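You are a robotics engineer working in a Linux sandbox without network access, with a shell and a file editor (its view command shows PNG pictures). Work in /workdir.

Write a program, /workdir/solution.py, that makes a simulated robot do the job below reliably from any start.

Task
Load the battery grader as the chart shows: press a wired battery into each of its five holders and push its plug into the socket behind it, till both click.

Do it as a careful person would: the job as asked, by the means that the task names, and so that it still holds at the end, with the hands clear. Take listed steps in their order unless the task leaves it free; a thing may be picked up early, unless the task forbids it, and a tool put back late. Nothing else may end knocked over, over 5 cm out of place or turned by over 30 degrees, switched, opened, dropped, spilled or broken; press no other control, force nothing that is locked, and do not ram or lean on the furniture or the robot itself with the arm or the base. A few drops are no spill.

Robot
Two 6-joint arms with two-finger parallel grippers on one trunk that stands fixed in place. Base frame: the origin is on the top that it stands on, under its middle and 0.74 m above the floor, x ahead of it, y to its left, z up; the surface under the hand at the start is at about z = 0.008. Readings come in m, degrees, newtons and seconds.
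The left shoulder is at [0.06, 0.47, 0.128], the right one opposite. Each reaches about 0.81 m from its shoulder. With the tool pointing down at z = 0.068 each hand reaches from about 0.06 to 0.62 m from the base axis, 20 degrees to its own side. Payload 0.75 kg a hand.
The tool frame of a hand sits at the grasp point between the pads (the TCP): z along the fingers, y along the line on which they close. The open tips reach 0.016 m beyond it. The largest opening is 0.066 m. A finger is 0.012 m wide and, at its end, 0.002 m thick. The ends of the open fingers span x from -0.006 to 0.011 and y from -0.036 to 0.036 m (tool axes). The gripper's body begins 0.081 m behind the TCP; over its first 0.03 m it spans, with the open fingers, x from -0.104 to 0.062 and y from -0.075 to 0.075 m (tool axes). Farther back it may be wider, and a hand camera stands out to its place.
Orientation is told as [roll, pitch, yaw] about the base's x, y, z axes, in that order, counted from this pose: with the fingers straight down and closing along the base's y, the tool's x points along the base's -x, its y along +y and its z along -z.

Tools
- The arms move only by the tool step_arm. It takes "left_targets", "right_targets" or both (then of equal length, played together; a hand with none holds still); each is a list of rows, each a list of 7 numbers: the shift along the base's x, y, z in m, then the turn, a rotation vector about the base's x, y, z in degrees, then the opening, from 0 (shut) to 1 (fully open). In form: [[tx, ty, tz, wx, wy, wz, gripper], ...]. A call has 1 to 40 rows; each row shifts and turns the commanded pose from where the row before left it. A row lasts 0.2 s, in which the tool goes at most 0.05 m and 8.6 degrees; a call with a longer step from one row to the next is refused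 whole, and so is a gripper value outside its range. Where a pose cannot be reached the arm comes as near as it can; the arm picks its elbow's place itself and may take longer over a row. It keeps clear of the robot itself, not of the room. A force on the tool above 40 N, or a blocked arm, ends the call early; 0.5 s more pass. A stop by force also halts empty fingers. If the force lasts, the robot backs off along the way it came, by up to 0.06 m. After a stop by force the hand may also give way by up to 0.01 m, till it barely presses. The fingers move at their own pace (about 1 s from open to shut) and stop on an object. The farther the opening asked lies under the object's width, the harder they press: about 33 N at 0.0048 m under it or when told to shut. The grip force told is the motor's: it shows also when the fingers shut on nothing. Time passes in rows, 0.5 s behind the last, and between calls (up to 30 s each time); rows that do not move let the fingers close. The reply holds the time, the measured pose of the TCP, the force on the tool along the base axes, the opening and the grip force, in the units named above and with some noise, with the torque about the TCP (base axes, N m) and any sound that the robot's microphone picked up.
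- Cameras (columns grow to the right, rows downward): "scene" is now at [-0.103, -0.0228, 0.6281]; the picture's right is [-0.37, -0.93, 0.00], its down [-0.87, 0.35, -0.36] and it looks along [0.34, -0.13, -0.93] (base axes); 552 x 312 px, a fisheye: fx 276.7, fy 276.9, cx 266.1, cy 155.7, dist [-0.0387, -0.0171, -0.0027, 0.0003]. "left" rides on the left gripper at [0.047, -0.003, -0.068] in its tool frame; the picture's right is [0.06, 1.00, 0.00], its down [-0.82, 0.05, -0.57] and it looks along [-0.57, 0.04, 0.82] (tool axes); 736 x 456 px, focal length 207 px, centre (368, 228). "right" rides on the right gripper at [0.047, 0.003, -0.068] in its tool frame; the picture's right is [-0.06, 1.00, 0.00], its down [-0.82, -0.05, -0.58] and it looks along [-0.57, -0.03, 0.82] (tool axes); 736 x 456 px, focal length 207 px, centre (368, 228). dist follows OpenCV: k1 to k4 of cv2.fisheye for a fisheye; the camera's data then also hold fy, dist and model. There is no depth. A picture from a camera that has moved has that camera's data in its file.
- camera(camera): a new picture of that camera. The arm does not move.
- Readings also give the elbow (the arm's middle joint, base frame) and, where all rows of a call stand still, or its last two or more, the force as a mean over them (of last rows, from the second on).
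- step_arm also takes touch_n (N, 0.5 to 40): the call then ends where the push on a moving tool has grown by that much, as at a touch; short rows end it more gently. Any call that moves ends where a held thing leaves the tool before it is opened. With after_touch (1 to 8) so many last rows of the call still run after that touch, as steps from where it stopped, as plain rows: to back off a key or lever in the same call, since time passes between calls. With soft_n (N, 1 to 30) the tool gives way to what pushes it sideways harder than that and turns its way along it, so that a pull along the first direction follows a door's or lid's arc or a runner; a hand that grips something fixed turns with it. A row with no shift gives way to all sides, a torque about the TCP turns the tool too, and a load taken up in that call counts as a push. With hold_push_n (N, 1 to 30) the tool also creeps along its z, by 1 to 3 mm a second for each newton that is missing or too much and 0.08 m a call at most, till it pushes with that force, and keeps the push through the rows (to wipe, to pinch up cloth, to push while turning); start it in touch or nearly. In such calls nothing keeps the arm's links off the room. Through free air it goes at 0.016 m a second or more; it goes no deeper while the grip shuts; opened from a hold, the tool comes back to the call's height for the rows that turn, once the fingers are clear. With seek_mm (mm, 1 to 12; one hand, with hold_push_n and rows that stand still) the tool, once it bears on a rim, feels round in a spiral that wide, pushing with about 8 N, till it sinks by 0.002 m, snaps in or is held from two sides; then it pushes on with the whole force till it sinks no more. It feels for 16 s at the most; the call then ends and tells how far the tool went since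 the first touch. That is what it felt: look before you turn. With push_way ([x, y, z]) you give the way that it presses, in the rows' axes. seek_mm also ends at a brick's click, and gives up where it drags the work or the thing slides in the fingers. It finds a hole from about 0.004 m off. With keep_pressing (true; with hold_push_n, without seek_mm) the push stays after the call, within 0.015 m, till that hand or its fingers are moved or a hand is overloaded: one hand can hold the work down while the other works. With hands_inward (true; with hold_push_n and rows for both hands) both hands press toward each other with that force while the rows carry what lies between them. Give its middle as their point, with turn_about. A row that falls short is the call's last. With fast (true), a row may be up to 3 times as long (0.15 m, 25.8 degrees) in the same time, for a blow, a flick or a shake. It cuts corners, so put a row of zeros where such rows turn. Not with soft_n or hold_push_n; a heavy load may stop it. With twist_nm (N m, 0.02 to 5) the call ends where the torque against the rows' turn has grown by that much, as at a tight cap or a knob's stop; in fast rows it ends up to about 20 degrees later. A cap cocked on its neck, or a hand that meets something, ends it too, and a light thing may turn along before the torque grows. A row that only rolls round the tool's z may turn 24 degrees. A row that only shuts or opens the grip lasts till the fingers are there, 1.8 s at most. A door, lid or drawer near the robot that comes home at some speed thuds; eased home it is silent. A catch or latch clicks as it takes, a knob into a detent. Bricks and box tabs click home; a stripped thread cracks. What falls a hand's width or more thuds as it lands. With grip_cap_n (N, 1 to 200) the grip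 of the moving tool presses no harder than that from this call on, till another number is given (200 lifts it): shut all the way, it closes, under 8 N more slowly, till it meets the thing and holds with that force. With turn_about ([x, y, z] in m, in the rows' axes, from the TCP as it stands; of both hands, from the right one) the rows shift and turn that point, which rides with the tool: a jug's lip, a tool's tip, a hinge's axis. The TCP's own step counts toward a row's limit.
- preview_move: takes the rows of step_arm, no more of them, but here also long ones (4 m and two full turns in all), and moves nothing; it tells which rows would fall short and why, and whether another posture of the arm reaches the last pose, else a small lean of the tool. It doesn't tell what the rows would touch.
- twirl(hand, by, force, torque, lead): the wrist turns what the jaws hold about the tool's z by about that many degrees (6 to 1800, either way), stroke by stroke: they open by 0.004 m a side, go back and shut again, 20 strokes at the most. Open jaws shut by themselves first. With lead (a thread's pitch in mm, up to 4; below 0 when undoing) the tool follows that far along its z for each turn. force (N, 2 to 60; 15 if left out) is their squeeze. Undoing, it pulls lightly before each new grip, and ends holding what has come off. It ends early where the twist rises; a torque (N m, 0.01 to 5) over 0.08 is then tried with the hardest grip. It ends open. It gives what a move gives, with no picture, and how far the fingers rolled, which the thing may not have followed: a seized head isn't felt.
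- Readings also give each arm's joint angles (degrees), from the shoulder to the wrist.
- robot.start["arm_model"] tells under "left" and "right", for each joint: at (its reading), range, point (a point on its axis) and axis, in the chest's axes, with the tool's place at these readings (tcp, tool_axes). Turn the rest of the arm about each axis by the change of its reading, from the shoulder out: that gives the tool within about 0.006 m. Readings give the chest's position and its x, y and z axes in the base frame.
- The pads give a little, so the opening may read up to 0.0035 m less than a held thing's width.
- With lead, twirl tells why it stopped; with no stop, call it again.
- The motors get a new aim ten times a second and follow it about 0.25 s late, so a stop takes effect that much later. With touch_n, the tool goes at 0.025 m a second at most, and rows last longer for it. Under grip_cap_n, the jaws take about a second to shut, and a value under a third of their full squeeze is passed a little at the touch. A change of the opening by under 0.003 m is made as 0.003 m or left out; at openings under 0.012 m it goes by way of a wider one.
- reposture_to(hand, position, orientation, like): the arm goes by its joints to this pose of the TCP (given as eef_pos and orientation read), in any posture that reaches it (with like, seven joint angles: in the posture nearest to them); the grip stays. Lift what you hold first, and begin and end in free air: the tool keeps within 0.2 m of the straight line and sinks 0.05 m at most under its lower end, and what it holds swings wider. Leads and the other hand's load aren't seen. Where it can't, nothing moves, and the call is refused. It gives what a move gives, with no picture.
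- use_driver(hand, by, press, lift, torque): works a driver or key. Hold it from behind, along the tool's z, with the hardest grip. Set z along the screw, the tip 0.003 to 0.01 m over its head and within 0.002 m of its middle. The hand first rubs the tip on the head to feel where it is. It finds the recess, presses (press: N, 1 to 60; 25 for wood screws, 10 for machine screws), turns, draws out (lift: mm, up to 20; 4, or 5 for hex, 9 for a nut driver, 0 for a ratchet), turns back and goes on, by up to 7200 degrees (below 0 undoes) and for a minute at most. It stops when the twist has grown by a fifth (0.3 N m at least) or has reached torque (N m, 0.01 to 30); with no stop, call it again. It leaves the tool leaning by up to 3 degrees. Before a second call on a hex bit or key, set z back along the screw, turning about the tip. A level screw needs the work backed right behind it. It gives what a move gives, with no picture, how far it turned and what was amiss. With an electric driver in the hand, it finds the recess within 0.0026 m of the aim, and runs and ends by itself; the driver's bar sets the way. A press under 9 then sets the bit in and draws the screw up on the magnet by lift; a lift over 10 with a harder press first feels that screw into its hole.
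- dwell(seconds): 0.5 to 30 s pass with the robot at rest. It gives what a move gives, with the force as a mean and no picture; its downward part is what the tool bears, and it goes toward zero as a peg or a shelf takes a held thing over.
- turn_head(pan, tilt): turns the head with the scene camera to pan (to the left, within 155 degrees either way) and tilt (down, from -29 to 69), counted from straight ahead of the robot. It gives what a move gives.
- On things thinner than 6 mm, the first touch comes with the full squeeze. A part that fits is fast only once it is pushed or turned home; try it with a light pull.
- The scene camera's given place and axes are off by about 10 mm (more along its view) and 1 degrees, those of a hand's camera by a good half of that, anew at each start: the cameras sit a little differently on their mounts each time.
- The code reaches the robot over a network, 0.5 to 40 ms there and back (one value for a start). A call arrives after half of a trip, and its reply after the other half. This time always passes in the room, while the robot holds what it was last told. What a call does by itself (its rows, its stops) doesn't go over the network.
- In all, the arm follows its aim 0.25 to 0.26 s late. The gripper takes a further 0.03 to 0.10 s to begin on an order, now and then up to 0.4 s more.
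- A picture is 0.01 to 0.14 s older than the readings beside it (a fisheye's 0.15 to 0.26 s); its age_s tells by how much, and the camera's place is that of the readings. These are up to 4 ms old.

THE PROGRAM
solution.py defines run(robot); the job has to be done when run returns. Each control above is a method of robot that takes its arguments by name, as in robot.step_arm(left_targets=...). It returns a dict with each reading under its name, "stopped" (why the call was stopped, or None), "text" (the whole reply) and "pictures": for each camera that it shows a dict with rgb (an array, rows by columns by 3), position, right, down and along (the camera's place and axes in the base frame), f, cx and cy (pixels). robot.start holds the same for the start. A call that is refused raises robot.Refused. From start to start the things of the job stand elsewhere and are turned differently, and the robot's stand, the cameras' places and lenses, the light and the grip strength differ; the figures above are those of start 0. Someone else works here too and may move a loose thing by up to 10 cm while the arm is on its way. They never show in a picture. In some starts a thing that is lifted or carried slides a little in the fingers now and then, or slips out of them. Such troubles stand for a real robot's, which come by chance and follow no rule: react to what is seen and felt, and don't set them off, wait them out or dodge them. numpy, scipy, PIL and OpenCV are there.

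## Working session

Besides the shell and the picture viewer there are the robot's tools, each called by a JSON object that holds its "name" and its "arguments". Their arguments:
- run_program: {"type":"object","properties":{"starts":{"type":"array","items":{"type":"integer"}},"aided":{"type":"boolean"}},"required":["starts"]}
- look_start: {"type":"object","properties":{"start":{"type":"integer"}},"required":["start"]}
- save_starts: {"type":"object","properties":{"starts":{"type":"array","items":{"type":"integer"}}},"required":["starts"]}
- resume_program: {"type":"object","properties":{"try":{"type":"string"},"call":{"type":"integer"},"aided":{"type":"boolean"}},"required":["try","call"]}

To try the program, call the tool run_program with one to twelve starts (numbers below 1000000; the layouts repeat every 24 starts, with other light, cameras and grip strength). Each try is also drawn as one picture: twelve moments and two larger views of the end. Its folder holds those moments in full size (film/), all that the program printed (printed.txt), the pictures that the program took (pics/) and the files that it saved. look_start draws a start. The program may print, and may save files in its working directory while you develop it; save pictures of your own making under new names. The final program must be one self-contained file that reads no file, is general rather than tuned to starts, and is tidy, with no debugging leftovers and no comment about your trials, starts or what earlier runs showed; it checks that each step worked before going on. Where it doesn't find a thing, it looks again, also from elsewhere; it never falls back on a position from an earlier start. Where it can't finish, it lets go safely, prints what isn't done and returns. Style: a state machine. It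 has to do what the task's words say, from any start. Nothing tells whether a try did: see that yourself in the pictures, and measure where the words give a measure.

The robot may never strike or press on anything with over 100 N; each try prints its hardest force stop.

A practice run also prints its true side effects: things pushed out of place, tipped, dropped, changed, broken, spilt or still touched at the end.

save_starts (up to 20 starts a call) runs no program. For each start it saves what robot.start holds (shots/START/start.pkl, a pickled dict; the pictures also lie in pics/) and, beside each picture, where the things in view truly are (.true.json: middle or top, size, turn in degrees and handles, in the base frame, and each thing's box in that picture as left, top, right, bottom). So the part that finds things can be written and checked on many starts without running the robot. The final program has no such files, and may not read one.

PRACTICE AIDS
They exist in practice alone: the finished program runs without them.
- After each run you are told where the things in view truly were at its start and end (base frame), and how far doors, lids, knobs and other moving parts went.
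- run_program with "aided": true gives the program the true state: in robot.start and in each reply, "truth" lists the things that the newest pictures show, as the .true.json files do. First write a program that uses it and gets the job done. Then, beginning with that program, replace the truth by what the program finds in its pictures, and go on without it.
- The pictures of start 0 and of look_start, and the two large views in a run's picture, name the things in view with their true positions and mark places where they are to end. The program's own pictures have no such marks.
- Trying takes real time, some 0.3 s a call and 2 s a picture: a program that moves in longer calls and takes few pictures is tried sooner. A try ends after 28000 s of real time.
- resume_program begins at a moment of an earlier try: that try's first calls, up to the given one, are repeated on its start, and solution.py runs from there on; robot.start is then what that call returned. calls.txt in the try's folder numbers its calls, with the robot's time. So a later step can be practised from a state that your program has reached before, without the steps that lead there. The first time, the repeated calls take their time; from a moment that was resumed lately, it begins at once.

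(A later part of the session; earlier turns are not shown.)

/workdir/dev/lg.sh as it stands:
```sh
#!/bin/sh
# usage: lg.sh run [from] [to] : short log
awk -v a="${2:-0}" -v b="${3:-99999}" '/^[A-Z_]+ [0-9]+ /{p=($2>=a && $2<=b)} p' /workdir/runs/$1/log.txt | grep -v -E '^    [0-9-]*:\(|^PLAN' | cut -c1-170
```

{"name": "run_program", "arguments": {"starts": [75,80,83,88,77,87,90,91,85,84,79,93]}}

```text
start 75: the program ran to its end; ended at 882 s after 823 calls; force stops 0; side effects: none; picture: runs/076_start75/film.png
truly, at the start (base frame, m): red battery lead middle [0.471, 0.33, 0.003]; wired battery middle [0.38, 0.371, 0.009], turned -118.0 degrees; white lead plug middle [0.538, 0.287, 0.004], turned -118.0 degrees; red battery lead middle [0.402, 0.257, 0.004]; wired battery middle [0.307, 0.29, 0.009], turned -103.0 degrees; white lead plug middle [0.482, 0.248, 0.004], turned -103.0 degrees; red battery lead middle [0.359, 0.248, 0.003]; wired battery middle [0.266, 0.212, 0.009], turned -73.0 degrees; white lead plug middle [0.438, 0.263, 0.004], turned -73.0 degrees; red battery lead middle [0.424, -0.305, 0.003]; wired battery middle [0.337, -0.254, 0.009], turned -115.0 degrees; red battery lead middle [0.3, -0.361, 0.003]; wired battery middle [0.207, -0.397, 0.009], turned -74.0 degrees; white lead plug middle [0.379, -0.347, 0.004], turned -74.0 degrees; loading chart middle [0.663, -0.049, 0.133], turned -92.0 degrees
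truly, at the end (base frame, m): red battery lead middle [0.401, 0.118, 0.021]; wired battery middle [0.33, 0.102, 0.021], turned -90.0 degrees; white lead plug middle [0.45, 0.102, 0.034], turned -90.0 degrees; red battery lead middle [0.404, -0.045, 0.021]; wired battery middle [0.33, -0.03, 0.021], turned -90.0 degrees; white lead plug middle [0.45, -0.03, 0.034], turned -90.0 degrees; red battery lead middle [0.401, 0.053, 0.022]; wired battery middle [0.33, 0.036, 0.021], turned -90.0 degrees; white lead plug middle [0.45, 0.036, 0.034], turned -90.0 degrees; red battery lead middle [0.401, -0.114, 0.022]; wired battery middle [0.33, -0.096, 0.021], turned -90.0 degrees; white lead plug middle [0.45, -0.096, 0.034], turned -90.0 degrees; red battery lead middle [0.406, -0.148, 0.021]; wired battery middle [0.329, -0.162, 0.021], turned -90.0 degrees; white lead plug middle [0.45, -0.162, 0.034], turned -90.0 degrees
SETBACK 228 4 PICK_CELL: the fingers do not get around it
SETBACK 534 4 TOUCH_PANEL: the fingers hold the plug too near to its nose
seated [0, 1, 2, 3, 4] plugged {0, 1, 2, 3, 4}

start 80: the program ran to its end; ended at 964 s after 714 calls; force stops 0; side effects: none; picture: runs/076_start80/film.png
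truly, at the start (base frame, m): red battery lead middle [0.379, 0.392, 0.003]; wired battery middle [0.285, 0.358, 0.009], turned -74.0 degrees; white lead plug middle [0.457, 0.407, 0.004], turned -74.0 degrees; red battery lead middle [0.314, 0.286, 0.003]; wired battery middle [0.215, 0.271, 0.009], turned -76.0 degrees; white lead plug middle [0.39, 0.315, 0.004], turned -76.0 degrees; red battery lead middle [0.265, 0.227, 0.003]; wired battery middle [0.165, 0.226, 0.009], turned -94.0 degrees; white lead plug middle [0.344, 0.213, 0.004], turned -94.0 degrees; red battery lead middle [0.418, -0.305, 0.003]; wired battery middle [0.321, -0.28, 0.009], turned -99.0 degrees; white lead plug middle [0.498, -0.308, 0.004], turned -99.0 degrees; red battery lead middle [0.262, -0.299, 0.003]; wired battery middle [0.169, -0.274, 0.009], turned -116.0 degrees; white lead plug middle [0.328, -0.338, 0.004], turned -119.0 degrees; loading chart middle [0.614, -0.048, 0.133], turned -91.0 degrees
truly, at the end (base frame, m): red battery lead middle [0.351, 0.118, 0.021]; wired battery middle [0.279, 0.102, 0.021], turned -90.0 degrees; white lead plug middle [0.4, 0.102, 0.034], turned -90.0 degrees; red battery lead middle [0.356, 0.021, 0.021]; wired battery middle [0.281, 0.036, 0.021], turned -90.0 degrees; white lead plug middle [0.4, 0.036, 0.034], turned -90.0 degrees; red battery lead middle [0.351, -0.013, 0.022]; wired battery middle [0.279, -0.03, 0.021], turned -90.0 degrees; white lead plug middle [0.4, -0.03, 0.034], turned -90.0 degrees; red battery lead middle [0.351, -0.18, 0.023]; wired battery middle [0.281, -0.162, 0.021], turned -90.0 degrees; white lead plug middle [0.4, -0.162, 0.034], turned -91.0 degrees; red battery lead middle [0.353, -0.078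, 0.021]; wired battery middle [0.281, -0.096, 0.021], turned -90.0 degrees; white lead plug middle [0.4, -0.096, 0.034], turned -90.0 degrees
seated [0, 1, 2, 3, 4] plugged {0, 1, 2, 3, 4}

start 83: the program did not end by itself; ended at 340 s after 317 calls; force stops 0; side effects: none; picture: runs/076_start83/film.png
truly, at the start (base frame, m): red battery lead middle [0.215, 0.314, 0.003]; wired battery middle [0.116, 0.302, 0.009], turned -87.0 degrees; white lead plug middle [0.295, 0.312, 0.004], turned -87.0 degrees; red battery lead middle [0.219, 0.253, 0.003]; wired battery middle [0.119, 0.265, 0.009], turned -92.0 degrees; white lead plug middle [0.298, 0.259, 0.004], turned -92.0 degrees; red battery lead middle [0.227, 0.168, 0.003]; wired battery middle [0.13, 0.144, 0.009], turned -81.0 degrees; white lead plug middle [0.307, 0.174, 0.004], turned -81.0 degrees; red battery lead middle [0.42, -0.376, 0.003]; wired battery middle [0.344, -0.31, 0.009], turned -125.0 degrees; white lead plug middle [0.49, -0.414, 0.004], turned -125.0 degrees; red battery lead middle [0.261, -0.435, 0.003]; wired battery middle [0.175, -0.383, 0.009], turned -126.0 degrees; white lead plug middle [0.32, -0.488, 0.004], turned -126.0 degrees; loading chart middle [0.617, -0.156, 0.133], turned -92.0 degrees
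truly, at the end (base frame, m): wired battery middle [0.116, 0.302, 0.009], turned -87.0 degrees; red battery lead middle [0.375, -0.091, 0.043]; wired battery middle [0.281, -0.08, 0.021], turned -90.0 degrees; white lead plug middle [0.444, -0.086, 0.081], turned -97.0 degrees; red battery lead middle [0.373, -0.003, 0.041]; wired battery middle [0.28, -0.014, 0.021], turned -90.0 degrees; white lead plug middle [0.441, -0.006, 0.083], turned -85.0 degrees; red battery lead middle [0.373, -0.158, 0.041]; wired battery middle [0.279, -0.146, 0.021], turned -90.0 degrees; red battery lead middle [0.365, -0.186, 0.04]; wired battery middle [0.28, -0.212, 0.021], turned -90.0 degrees; white lead plug middle [0.432, -0.177, 0.075], turned -67.0 degrees

start 88: the program ran to its end; ended at 1342 s after 983 calls; force stops 0; side effects: none; picture: runs/076_start88/film.png
truly, at the start (base frame, m): red battery lead middle [0.248, 0.295, 0.003]; wired battery middle [0.153, 0.265, 0.009], turned -76.0 degrees; white lead plug middle [0.327, 0.308, 0.004], turned -76.0 degrees; red battery lead middle [0.454, 0.193, 0.003]; wired battery middle [0.372, 0.251, 0.009], turned -120.0 degrees; white lead plug middle [0.527, 0.161, 0.004], turned -120.0 degrees; red battery lead middle [0.283, 0.21, 0.006]; wired battery middle [0.235, 0.209, 0.009], turned 10.0 degrees; white lead plug middle [0.35, 0.161, 0.004], turned -116.0 degrees; red battery lead middle [0.331, -0.328, 0.003]; wired battery middle [0.231, -0.318, 0.009], turned -91.0 degrees; white lead plug middle [0.411, -0.32, 0.004], turned -91.0 degrees; red battery lead middle [0.332, -0.438, 0.003]; wired battery middle [0.232, -0.445, 0.009], turned -91.0 degrees; white lead plug middle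 [0.412, -0.449, 0.004], turned -91.0 degrees; loading chart middle [0.653, -0.1, 0.133], turned -90.0 degrees
truly, at the end (base frame, m): red battery lead middle [0.401, 0.002, 0.021]; wired battery middle [0.329, -0.014, 0.021], turned -90.0 degrees; white lead plug middle [0.45, -0.014, 0.034], turned -90.0 degrees; red battery lead middle [0.404, -0.096, 0.021]; wired battery middle [0.33, -0.08, 0.021], turned -90.0 degrees; white lead plug middle [0.45, -0.08, 0.034], turned -90.0 degrees; red battery lead middle [0.411, 0.054, 0.037]; wired battery middle [0.331, 0.052, 0.021], turned 90.0 degrees; white lead plug middle [0.454, 0.011, 0.071], turned 7.0 degrees; red battery lead middle [0.401, -0.164, 0.022]; wired battery middle [0.33, -0.146, 0.021], turned -90.0 degrees; white lead plug middle [0.45, -0.146, 0.034], turned -90.0 degrees; red battery lead middle [0.405, -0.197, 0.021]; wired battery middle [0.331, -0.212, 0.021], turned -90.0 degrees; white lead plug middle [0.45, -0.212, 0.034], turned -90.0 degrees
SETBACK 601 0 PICK_PLUG: the plug is no longer where it was
SETBACK 895 0 CHECK_CELL: the holder cannot be looked at
SETBACK 899 0 CHECK_CELL: the holder cannot be looked at
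SETBACK 903 0 CHECK_CELL: the holder cannot be looked at
SETBACK 907 0 CHECK_CELL: the holder cannot be looked at
SETBACK 911 0 CHECK_CELL: the holder cannot be looked at
SETBACK 915 0 CHECK_CELL: the holder cannot be looked at
SETBACK 919 0 CHECK_CELL: the holder cannot be looked at
Not done: CH 1 is not plugged in.
seated [0, 1, 2, 3, 4] plugged {1, 2, 3, 4}

start 77: the program ran to its end; ended at 899 s after 755 calls; force stops 0; side effects: none; picture: runs/076_start77/film.png
truly, at the start (base frame, m): red battery lead middle [0.346, 0.331, 0.003]; wired battery middle [0.245, 0.332, 0.009], turned -94.0 degrees; white lead plug middle [0.424, 0.318, 0.004], turned -94.0 degrees; red battery lead middle [0.39, 0.27, 0.003]; wired battery middle [0.29, 0.267, 0.009], turned -83.0 degrees; white lead plug middle [0.468, 0.288, 0.004], turned -83.0 degrees; red battery lead middle [0.307, 0.157, 0.003]; wired battery middle [0.232, 0.091, 0.009], turned -53.0 degrees; white lead plug middle [0.376, 0.198, 0.004], turned -53.0 degrees; red battery lead middle [0.279, -0.335, 0.003]; wired battery middle [0.192, -0.285, 0.009], turned -114.0 degrees; white lead plug middle [0.355, -0.36, 0.004], turned -114.0 degrees; red battery lead middle [0.318, -0.431, 0.003]; wired battery middle [0.219, -0.449, 0.009], turned -85.0 degrees; white lead plug middle [0.398, -0.433, 0.004], turned -85.0 degrees; loading chart middle [0.669, -0.08, 0.133], turned -90.0 degrees
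truly, at the end (base frame, m): red battery lead middle [0.402, 0.068, 0.021]; wired battery middle [0.331, 0.052, 0.021], turned -90.0 degrees; white lead plug middle [0.45, 0.052, 0.034], turned -90.0 degrees; red battery lead middle [0.405, -0.029, 0.021]; wired battery middle [0.33, -0.014, 0.021], turned -90.0 degrees; white lead plug middle [0.45, -0.014, 0.034], turned -90.0 degrees; red battery lead middle [0.402, -0.063, 0.022]; wired battery middle [0.331, -0.08, 0.021], turned -90.0 degrees; white lead plug middle [0.45, -0.08, 0.034], turned -90.0 degrees; red battery lead middle [0.401, -0.164, 0.022]; wired battery middle [0.331, -0.146, 0.021], turned -90.0 degrees; white lead plug middle [0.45, -0.146, 0.034], turned -90.0 degrees; red battery lead middle [0.405, -0.198, 0.022]; wired battery middle [0.33, -0.212, 0.021], turned -90.0 degrees; white lead plug middle [0.45, -0.212, 0.034], turned -90.0 degrees
seated [0, 1, 2, 3, 4] plugged {0, 1, 2, 3, 4}

start 87: the program ran to its end; ended at 841 s after 740 calls; force stops 0; side effects: none; picture: runs/076_start87/film.png
truly, at the start (base frame, m): red battery lead middle [0.178, 0.278, 0.003]; wired battery middle [0.09, 0.23, 0.009], turned -66.0 degrees; white lead plug middle [0.254, 0.304, 0.004], turned -66.0 degrees; red battery lead middle [0.326, 0.229, 0.003]; wired battery middle [0.226, 0.236, 0.009], turned -89.0 degrees; white lead plug middle [0.405, 0.24, 0.004], turned -89.0 degrees; red battery lead middle [0.294, 0.202, 0.003]; wired battery middle [0.195, 0.189, 0.009], turned -87.0 degrees; white lead plug middle [0.374, 0.199, 0.004], turned -87.0 degrees; red battery lead middle [0.238, -0.347, 0.003]; wired battery middle [0.142, -0.318, 0.009], turned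 -102.0 degrees; white lead plug middle [0.317, -0.354, 0.004], turned -102.0 degrees; red battery lead middle [0.434, -0.427, 0.003]; wired battery middle [0.336, -0.405, 0.009], turned -108.0 degrees; loading chart middle [0.61, -0.115, 0.133], turned -93.0 degrees
truly, at the end (base frame, m): red battery lead middle [0.352, 0.003, 0.021]; wired battery middle [0.281, -0.014, 0.021], turned -90.0 degrees; white lead plug middle [0.4, -0.014, 0.034], turned -90.0 degrees; red battery lead middle [0.355, 0.037, 0.021]; wired battery middle [0.28, 0.052, 0.021], turned -90.0 degrees; white lead plug middle [0.4, 0.052, 0.034], turned -90.0 degrees; red battery lead middle [0.352, -0.063, 0.021]; wired battery middle [0.281, -0.08, 0.021], turned -90.0 degrees; white lead plug middle [0.4, -0.08, 0.034], turned -90.0 degrees; red battery lead middle [0.35, -0.164, 0.024]; wired battery middle [0.279, -0.146, 0.021], turned -90.0 degrees; white lead plug middle [0.4, -0.146, 0.034], turned -90.0 degrees; red battery lead middle [0.355, -0.197, 0.021]; wired battery middle [0.28, -0.212, 0.021], turned -90.0 degrees; white lead plug middle [0.4, -0.212, 0.034], turned -90.0 degrees
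seated [0, 1, 2, 3, 4] plugged {0, 1, 2, 3, 4}

start 90: the program ran to its end; ended at 807 s after 749 calls; force stops 0; side effects: none; picture: runs/076_start90/film.png
truly, at the start (base frame, m): red battery lead middle [0.262, 0.335, 0.003]; wired battery middle [0.17, 0.297, 0.009], turned -72.0 degrees; white lead plug middle [0.34, 0.353, 0.004], turned -72.0 degrees; red battery lead middle [0.364, 0.223, 0.003]; wired battery middle [0.271, 0.259, 0.009], turned -106.0 degrees; white lead plug middle [0.444, 0.211, 0.004], turned -106.0 degrees; red battery lead middle [0.368, 0.23, 0.004]; wired battery middle [0.287, 0.172, 0.009], turned -59.0 degrees; white lead plug middle [0.441, 0.264, 0.004], turned -59.0 degrees; red battery lead middle [0.206, -0.335, 0.003]; wired battery middle [0.107, -0.317, 0.009], turned -95.0 degrees; white lead plug middle [0.286, -0.332, 0.004], turned -95.0 degrees; red battery lead middle [0.355, -0.434, 0.003]; wired battery middle [0.258, -0.459, 0.009], turned -80.0 degrees; white lead plug middle [0.435, -0.429, 0.004], turned -80.0 degrees; loading chart middle [0.614, -0.143, 0.133], turned -92.0 degrees
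truly, at the end (base frame, m): red battery lead middle [0.352, 0.068, 0.021]; wired battery middle [0.281, 0.052, 0.021], turned -90.0 degrees; white lead plug middle [0.4, 0.052, 0.034], turned -89.0 degrees; red battery lead middle [0.355, -0.029, 0.021]; wired battery middle [0.28, -0.014, 0.021], turned -90.0 degrees; white lead plug middle [0.4, -0.014, 0.034], turned -90.0 degrees; red battery lead middle [0.351, -0.063, 0.021]; wired battery middle [0.28, -0.08, 0.022], turned -90.0 degrees; white lead plug middle [0.4, -0.08, 0.034], turned -90.0 degrees; red battery lead middle [0.351, -0.164, 0.022]; wired battery middle [0.279, -0.146, 0.021], turned -90.0 degrees; white lead plug middle [0.4, -0.146, 0.034], turned -90.0 degrees; red battery lead middle [0.356, -0.198, 0.021]; wired battery middle [0.281, -0.212, 0.021], turned -90.0 degrees; white lead plug middle [0.4, -0.212, 0.034], turned -90.0 degrees
seated [0, 1, 2, 3, 4] plugged {0, 1, 2, 3, 4}

start 91: the program ran to its end; ended at 826 s after 776 calls; force stops 0; side effects: none; picture: runs/076_start91/film.png
truly, at the start (base frame, m): red battery lead middle [0.414, 0.378, 0.003]; wired battery middle [0.322, 0.339, 0.009], turned -71.0 degrees; white lead plug middle [0.491, 0.398, 0.004], turned -71.0 degrees; red battery lead middle [0.315, 0.269, 0.003]; wired battery middle [0.215, 0.273, 0.009], turned -87.0 degrees; white lead plug middle [0.394, 0.283, 0.004], turned -87.0 degrees; red battery lead middle [0.336, 0.162, 0.003]; wired battery middle [0.242, 0.129, 0.009], turned -75.0 degrees; white lead plug middle [0.415, 0.174, 0.004], turned -75.0 degrees; red battery lead middle [0.188, -0.323, 0.003]; wired battery middle [0.092, -0.295, 0.009], turned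 -101.0 degrees; white lead plug middle [0.268, -0.329, 0.004], turned -101.0 degrees; red battery lead middle [0.359, -0.356, 0.003]; wired battery middle [0.276, -0.412, 0.009], turned -61.0 degrees; white lead plug middle [0.433, -0.325, 0.004], turned -61.0 degrees; loading chart middle [0.61, -0.071, 0.133], turned -90.0 degrees
truly, at the end (base frame, m): red battery lead middle [0.352, 0.068, 0.021]; wired battery middle [0.28, 0.052, 0.021], turned -90.0 degrees; white lead plug middle [0.4, 0.052, 0.034], turned -90.0 degrees; red battery lead middle [0.354, -0.03, 0.021]; wired battery middle [0.279, -0.014, 0.021], turned -90.0 degrees; white lead plug middle [0.4, -0.014, 0.034], turned -90.0 degrees; red battery lead middle [0.352, -0.063, 0.022]; wired battery middle [0.281, -0.08, 0.021], turned -90.0 degrees; white lead plug middle [0.4, -0.08, 0.034], turned -90.0 degrees; red battery lead middle [0.351, -0.164, 0.021]; wired battery middle [0.28, -0.146, 0.021], turned -90.0 degrees; white lead plug middle [0.4, -0.146, 0.034], turned -90.0 degrees; red battery lead middle [0.356, -0.198, 0.021]; wired battery middle [0.281, -0.212, 0.021], turned -90.0 degrees; white lead plug middle [0.4, -0.212, 0.034], turned -90.0 degrees; lanyard box middle [0.65, 0.66, 0.038], turned -92.0 degrees
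seated [0, 1, 2, 3, 4] plugged {0, 1, 2, 3, 4}

start 85: the program ran to its end; ended at 1837 s after 1483 calls; force stops 0; side effects: none; picture: runs/076_start85/film.png
truly, at the start (base frame, m): red battery lead middle [0.325, 0.328, 0.003]; wired battery middle [0.227, 0.312, 0.009], turned -85.0 degrees; white lead plug middle [0.405, 0.328, 0.004], turned -85.0 degrees; red battery lead middle [0.262, 0.194, 0.004]; wired battery middle [0.258, 0.17, 0.009], turned 101.0 degrees; white lead plug middle [0.301, 0.232, 0.005], turned -83.0 degrees; red battery lead middle [0.246, 0.161, 0.021]; wired battery middle [0.185, 0.209, 0.009], turned -148.0 degrees; white lead plug middle [0.308, 0.154, 0.005], turned -113.0 degrees; red battery lead middle [0.25, -0.311, 0.003]; wired battery middle [0.153, -0.287, 0.009], turned -99.0 degrees; white lead plug middle [0.331, -0.314, 0.004], turned -99.0 degrees; red battery lead middle [0.302, -0.426, 0.003]; wired battery middle [0.213, -0.472, 0.009], turned -67.0 degrees; white lead plug middle [0.379, -0.403, 0.004], turned -67.0 degrees; loading chart middle [0.604, -0.106, 0.133], turned -90.0 degrees
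truly, at the end (base frame, m): red battery lead middle [0.352, -0.063, 0.021]; wired battery middle [0.28, -0.08, 0.021], turned -90.0 degrees; white lead plug middle [0.4, -0.08, 0.034], turned -91.0 degrees; red battery lead middle [0.35, 0.039, 0.037]; wired battery middle [0.28, 0.052, 0.021], turned -88.0 degrees; white lead plug middle [0.4, 0.052, 0.034], turned -91.0 degrees; red battery lead middle [0.349, 0.003, 0.042]; wired battery middle [0.279, -0.014, 0.023], turned -91.0 degrees; white lead plug middle [0.4, -0.014, 0.034], turned -90.0 degrees; red battery lead middle [0.352, -0.164, 0.022]; wired battery middle [0.281, -0.146, 0.021], turned -90.0 degrees; white lead plug middle [0.4, -0.146, 0.034], turned -90.0 degrees; red battery lead middle [0.355, -0.198, 0.022]; wired battery middle [0.279, -0.212, 0.021], turned -90.0 degrees; white lead plug middle [0.4, -0.212, 0.034], turned -90.0 degrees
SETBACK 397 0 PICK_PLUG: the fingers do not have it by its sides
SETBACK 577 1 PICK_PLUG: the fingers do not get around it
SETBACK 1050 0 CHECK_PLUG: the plug is not seen in its socket
SETBACK 1279 1 CHECK_PLUG: the plug is not seen in its socket
SETBACK 1305 1 PICK_PLUG: the plug is no longer where it was
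seated [0, 1, 2, 3, 4] plugged {0, 1, 2, 3, 4}

start 84: the program did not end by itself; ended at 322 s after 291 calls; force stops 0; side effects: none; picture: runs/076_start84/film.png
truly, at the start (base frame, m): red battery lead middle [0.242, 0.383, 0.003]; wired battery middle [0.15, 0.343, 0.009], turned -70.0 degrees; white lead plug middle [0.319, 0.404, 0.004], turned -70.0 degrees; red battery lead middle [0.366, 0.315, 0.003]; wired battery middle [0.267, 0.325, 0.009], turned -90.0 degrees; white lead plug middle [0.446, 0.324, 0.004], turned -90.0 degrees; red battery lead middle [0.417, 0.21, 0.003]; wired battery middle [0.318, 0.196, 0.009], turned -86.0 degrees; white lead plug middle [0.497, 0.207, 0.004], turned -86.0 degrees; red battery lead middle [0.286, -0.234, 0.004]; wired battery middle [0.274, -0.222, 0.01], turned 45.0 degrees; white lead plug middle [0.356, -0.257, 0.004], turned -63.0 degrees; red battery lead middle [0.294, -0.392, 0.003]; wired battery middle [0.205, -0.438, 0.009], turned -68.0 degrees; white lead plug middle [0.371, -0.371, 0.004], turned -68.0 degrees; loading chart middle [0.66, -0.034, 0.133], turned -90.0 degrees
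truly, at the end (base frame, m): red battery lead middle [0.424, 0.111, 0.039]; wired battery middle [0.331, 0.102, 0.021], turned -90.0 degrees; white lead plug middle [0.486, 0.112, 0.086], turned -96.0 degrees; red battery lead middle [0.424, 0.024, 0.042]; wired battery middle [0.331, 0.036, 0.021], turned -90.0 degrees; red battery lead middle [0.424, -0.018, 0.042]; wired battery middle [0.331, -0.03, 0.021], turned -90.0 degrees; red battery lead middle [0.418, -0.292, 0.02]; wired battery middle [0.332, -0.289, 0.01], turned 61.0 degrees; red battery lead middle [0.423, -0.085, 0.041]; wired battery middle [0.329, -0.096, 0.021], turned -90.0 degrees

start 79: the simulator could not run this start; take another

start 93: the program ran to its end; ended at 935 s after 851 calls; force stops 0; side effects: none; picture: runs/076_start93/film.png
truly, at the start (base frame, m): wired battery middle [-0.055, 0.268, 0.009], turned -74.0 degrees; wired battery middle [0.02, 0.347, 0.009], turned -107.0 degrees; white lead plug middle [0.192, 0.296, 0.004], turned -107.0 degrees; wired battery middle [-0.016, 0.163, 0.009], turned -72.0 degrees; red battery lead middle [0.068, -0.219, 0.003]; wired battery middle [-0.02, -0.171, 0.009], turned -114.0 degrees; white lead plug middle [0.145, -0.243, 0.004], turned -114.0 degrees; red battery lead middle [0.126, -0.265, 0.003]; wired battery middle [0.027, -0.26, 0.009], turned -88.0 degrees; white lead plug middle [0.206, -0.255, 0.004], turned -88.0 degrees; loading chart middle [0.453, -0.012, 0.133], turned -90.0 degrees
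truly, at the end (base frame, m): red battery lead middle [0.201, 0.119, 0.024]; wired battery middle [0.131, 0.102, 0.021], turned -90.0 degrees; white lead plug middle [0.25, 0.102, 0.034], turned -90.0 degrees; red battery lead middle [0.203, 0.02, 0.021]; wired battery middle [0.131, 0.036, 0.021], turned -90.0 degrees; white lead plug middle [0.25, 0.036, 0.034], turned -90.0 degrees; red battery lead middle [0.2, -0.013, 0.023]; wired battery middle [0.13, -0.03, 0.021], turned -90.0 degrees; white lead plug middle [0.25, -0.03, 0.034], turned -90.0 degrees; red battery lead middle [0.201, -0.114, 0.022]; wired battery middle [0.131, -0.096, 0.021], turned -90.0 degrees; white lead plug middle [0.25, -0.096, 0.034], turned -90.0 degrees; red battery lead middle [0.202, -0.178, 0.021]; wired battery middle [0.13, -0.162, 0.021], turned -90.0 degrees; white lead plug middle [0.25, -0.162, 0.034], turned -91.0 degrees; lanyard box middle [0.5, 0.71, 0.038], turned -92.0 degrees
seated [0, 1, 2, 3, 4] plugged {0, 1, 2, 3, 4}
```

```bash
cd /workdir; uptime; free -m; for s in 83 84 79; do ls -la --time-style=full-iso runs/076_start$s | awk '{print $5,$7,$9}' | cut -c1-60 | tr '\n' ';'; echo; tail -4 runs/076_start$s/log.txt | cut -c1-200; tail -3 runs/076_start$s/printed.txt;  tail -2 runs/076_start$s/calls.txt; done; dmesg 2>/dev/null | tail -5
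```

```text
 23:06:25 up  2:13,  0 users,  load average: 0.01, 0.20, 2.06
               total        used        free      shared  buff/cache   available
Mem:            3984         318        3626          13         264        3666
Swap:              0           0           0
  ;4096 22:27:00.741650796 .;4096 22:18:11.485628473 ..;6516 00:00:00.000000000 calls.txt;4096 22:26:59.041650724 film;1297657 00:00:00.000000000 film.png;5034 22:26:13.261648793 log.txt;4096 22:26:16.653647662 pics;0 22:18:09.768082535 printed.txt;106300 22:18:09.418182035 solution.py;
   [309] ['heard: snap']
    0:(-0.9 -0.1 9.6|0) 0:(-0.8 0.1 8.6|4) 3:(-0.7 -0.4 7.5|7) 7:(-1.2 -0.4 3.8|7) 11:(-1.4 -0.4 1.4|16) 22:(-1.4 -0.3 -0.0|31)
PLAN 313 right 4
SURVEY 313 right 4
316 339.9 s turn_head
317 339.9 s camera
  ;4096 22:26:15.905648905 .;4096 22:18:11.485628473 ..;5929 00:00:00.000000000 calls.txt;4096 22:26:14.121648829 film;1273635 00:00:00.000000000 film.png;4031 22:24:03.413643316 log.txt;4096 22:24:06.700048282 pics;0 22:17:53.050191107 printed.txt;106300 22:17:52.642574916 solution.py;
FETCH 273 right 4
    pinch 0.129 [   0.2 -233.     5.2] [-12.5   2.6   0. ] [-13.  -3.   0.] [-0.  4.  0.]
    clings [0. 0.]
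SURVEY 287 right 4
290 322.0 s turn_head
291 322.0 s camera
  ;4096 22:18:02.261628084 .;4096 22:18:11.485628473 ..;28672 22:31:54.433663183 .link;5552 22:32:04.389663603 log.txt;12288 22:31:54.429663183 pics;0 22:18:01.580503449 printed.txt;106300 22:18:01.267836245 solution.py;
CHECK_CELL 449 left 0
    seat [ 0.9 -0.   0.2] [0. 2. 0.] [51, 52] 1.3
FIND_PLUG 457 right 1
    lead 3 0.59 0 [ 0.153 -0.001  0.055]tail: cannot open 'runs/076_start79/calls.txt' for reading: No such file or directory
```

```bash
cd /workdir; dev/lg.sh 076_start88 380 900 | grep -v -E "held plug|touch|heard|TOUCH_P|PUSH_P|CARRY_P|width" | cut -c1-150 | tail -90
```

```text
    plug 3 [ 91.8 160.9  87.3] [-173.4  -30.6   -6.6] -3
    lead 6 0.51 0 [0.122 0.035 0.041]
    plug 6 [123.9 165.1  62.2] [-64.9 -53.2  17. ] 79
    belongs True 146
PICK_PLUG 520 left 0
RELAY 520 left 0
    pinch 0.113 [111.7 172.9  32.6] [ -6.  -38.8   0. ] [-6. 39.  0.] [-0. 20.  0.]
    clings [0.     0.8549]
    clings [0. 0.]
CHECK_CELL 537 left 0
    seat [1.5 0.  0.4] [-0.   0.1 -0. ] [57, 58] 0.5
FIND_PLUG 544 left 0
    lead 3 0.54 0 [ 0.141 -0.016  0.047]
    plug 3 [138.3 116.   68.6] [-59.8 -10.7  20.4] 147
    belongs True 138
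PICK_PLUG 553 left 0
ROLL_CELL 553 left 0
CHECK_CELL 573 left 0
    seat [ 1.8 -0.   0.1] [0.  0.2 0. ] [58, 57] 0.2
FIND_PLUG 580 left 0
    lead 3 0.52 0 [ 0.133 -0.012  0.05 ]
    plug 3 [133.  117.8  71.9] [-63.5 -34.4   5.3] 109
    belongs True 138
PICK_PLUG 589 left 0
    pregrasp [134.3 116.4  72.7] [-67.6 -34.8   8.8] 55
    pregrasp [132.8 114.2  71.9] [-69.6 -36.4   9.4] 56
   [600] ['left hand out of reach, approached as far as the arm can: row 10 (row 10: joint 6 at its end (1 is at the shoulder); short by 0.002 m and 6
    pregrasp [130.3 113.5  71.9] [-58.1 -33.6  10.6] -7
PICK_PLUG: the plug is no longer where it was
    left tip [136.3 110.   86.2] rot [-27.1 -63.8 -46. ] F [ 0.4 -1.2  0.9] w 0.0218 g 0.0 n 601
   [605] ['left hand out of reach, approached as far as the arm can: row 19 (row 19: joint 4, 6 at its end (1 is at the shoulder); short by 0.024 m an
CHECK_CELL 605 left 0
    seat [0.1 0.1 0.1] [0.  2.3 0. ] [51, 51] 1.4
FIND_PLUG 613 right 1
   [614] ['left hand out of reach, approached as far as the arm can: row 21 (row 21: joint 5 at its end (1 is at the shoulder); short by 0.017 m and 6
    lead 3 0.67 1 [0.155 0.007 0.053]
    plug 3 [149.9  73.1  76. ] [  3.8 -33.7   1.1] 93
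    belongs True 140
PICK_PLUG 624 right 1
   [625] ["left hand out of reach, approached as far as the arm can: row 14 (row 14: the arm can't take that pose from this posture; short by 0.019 m 
    pregrasp [149.8  73.1  76.8] [  5.6 -28.2   1.7] 62
    pregrasp [149.7  73.2  76.7] [  5.3 -26.9   2. ] 56
CHECK_CELL 681 right 1
   [682] ['left hand out of reach, approached as far as the arm can: row 7 (row 7: joint 5 at its end (1 is at the shoulder); short by 0.025 m and 8.0
    seat [ 0.7  0.  -0. ] [-0.   0.4 -0. ] [57, 57] 0.2
FIND_PLUG 689 right 4
   [690] ['left hand out of reach, approached as far as the arm can: row 1 (row 1: joint 5 at its end (1 is at the shoulder); short by 0.02 m and 6.0 
    lead 3 0.66 2 [ 0.149 -0.001  0.058]
    plug 3 [ 150.1 -130.9   76.3] [  0.5 -31.1   0. ] 95
    belongs True 144
PICK_PLUG 700 right 4
   [701] ['left hand out of reach, approached as far as the arm can: row 1 (row 1: joint 5 at its end (1 is at the shoulder); short by 0.02 m and 6.0 
    pregrasp [ 150.1 -131.    76.9] [ -0.1 -25.8   4.1] 63
    pregrasp [ 149.5 -130.8   77.2] [  0.9 -24.9   4.7] 56
CHECK_CELL 752 right 4
   [753] ['left hand out of reach, approached as far as the arm can: row 1 (row 1: joint 5 at its end (1 is at the shoulder); short by 0.021 m and 7.0
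    seat [ 0.2 -0.   0.2] [0.  0.6 0. ] [56, 57] 0.6
FIND_PLUG 760 right 3
   [761] ['left hand out of reach, approached as far as the arm can: row 1 (row 1: joint 5 at its end (1 is at the shoulder); short by 0.019 m and 6.0
    lead 3 0.66 1 [ 0.156 -0.011  0.051]
    plug 3 [150.5 -77.6  77.6] [ -7.2 -22.6  -3.3] 80
    belongs True 145
PICK_PLUG 771 right 3
   [772] ['left hand out of reach, approached as far as the arm can: row 1 (row 1: joint 5 at its end (1 is at the shoulder); short by 0.02 m and 7.0 
    pregrasp [149.8 -77.   76.9] [ -7.6 -23.7   0.5] 78
    pregrasp [150.2 -76.4  77. ] [ -8.3 -24.5   2.4] 61
CHECK_CELL 822 right 3
   [823] ['left hand out of reach, approached as far as the arm can: row 1 (row 1: joint 5 at its end (1 is at the shoulder); short by 0.022 m and 7.0
    seat [ 0.4 -0.   0.6] [-0.   0.5 -0. ] [58, 58] 0.9
FIND_PLUG 830 right 2
   [831] ['left hand out of reach, approached as far as the arm can: row 1 (row 1: joint 5 at its end (1 is at the shoulder); short by 0.021 m and 7.0
    lead 3 0.65 2 [ 0.158 -0.001  0.05 ]
    plug 3 [153.7  -1.5  74.5] [ -0.4 -20.6 -19.6] 76
    belongs True 145
PICK_PLUG 841 right 2
   [842] ['left hand out of reach, approached as far as the arm can: row 1 (row 1: joint 5 at its end (1 is at the shoulder); short by 0.021 m and 7.0
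    pregrasp [154.9  -1.5  73. ] [ -0.8 -21.7 -18.4] 54
    pregrasp [155.1  -1.5  73.1] [ -1.8 -21.8 -17.6] 57
CHECK_CELL 889 right 2
   [893] ['left hand out of reach, approached as far as the arm can: row 1 (row 1: joint 5 at its end (1 is at the shoulder); short by 0.02 m and 6.0 
   [895] ['left hand out of reach, approached as far as the arm can: row 1 (row 1: joint 5 at its end (1 is at the shoulder); short by 0.018 m and 5.0
CHECK_CELL: the holder cannot be looked at
    left tip [-102.   493.7  456.3] rot [ -27.1 -119.8  -27.1] F [ 0.2 -0.1  1.2] w 0.0659 g 0.0 n 895
   [896] ['left hand out of reach, approached as far as the arm can: row 1 (row 1: joint 5 at its end (1 is at the shoulder); short by 0.012 m and 4.0
CHECK_CELL 897 left 0
   preview left hand would fall short: row 3, 4, 5, 35 (row 3: the arm can't take that pose from this posture; short by 0.005 m and 1.0 degrees; anoth
   preview left hand would fall short: row 12 (row 12: joint 5 at its end (1 is at the shoulder); short by 0.014 m and 4.0 degrees; another posture of
CHECK_CELL: the holder cannot be looked at
    left tip [-102.3  496.1  455. ] rot [ -26.9 -119.9  -25.5] F [1.4 0.  1.5] w 0.0659 g 0.0 n 899
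   [900] ['left hand out of reach, approached as far as the arm can: row 1 (row 1: joint 5 at its end (1 is at the shoulder); short by 0.012 m and 4.0
```

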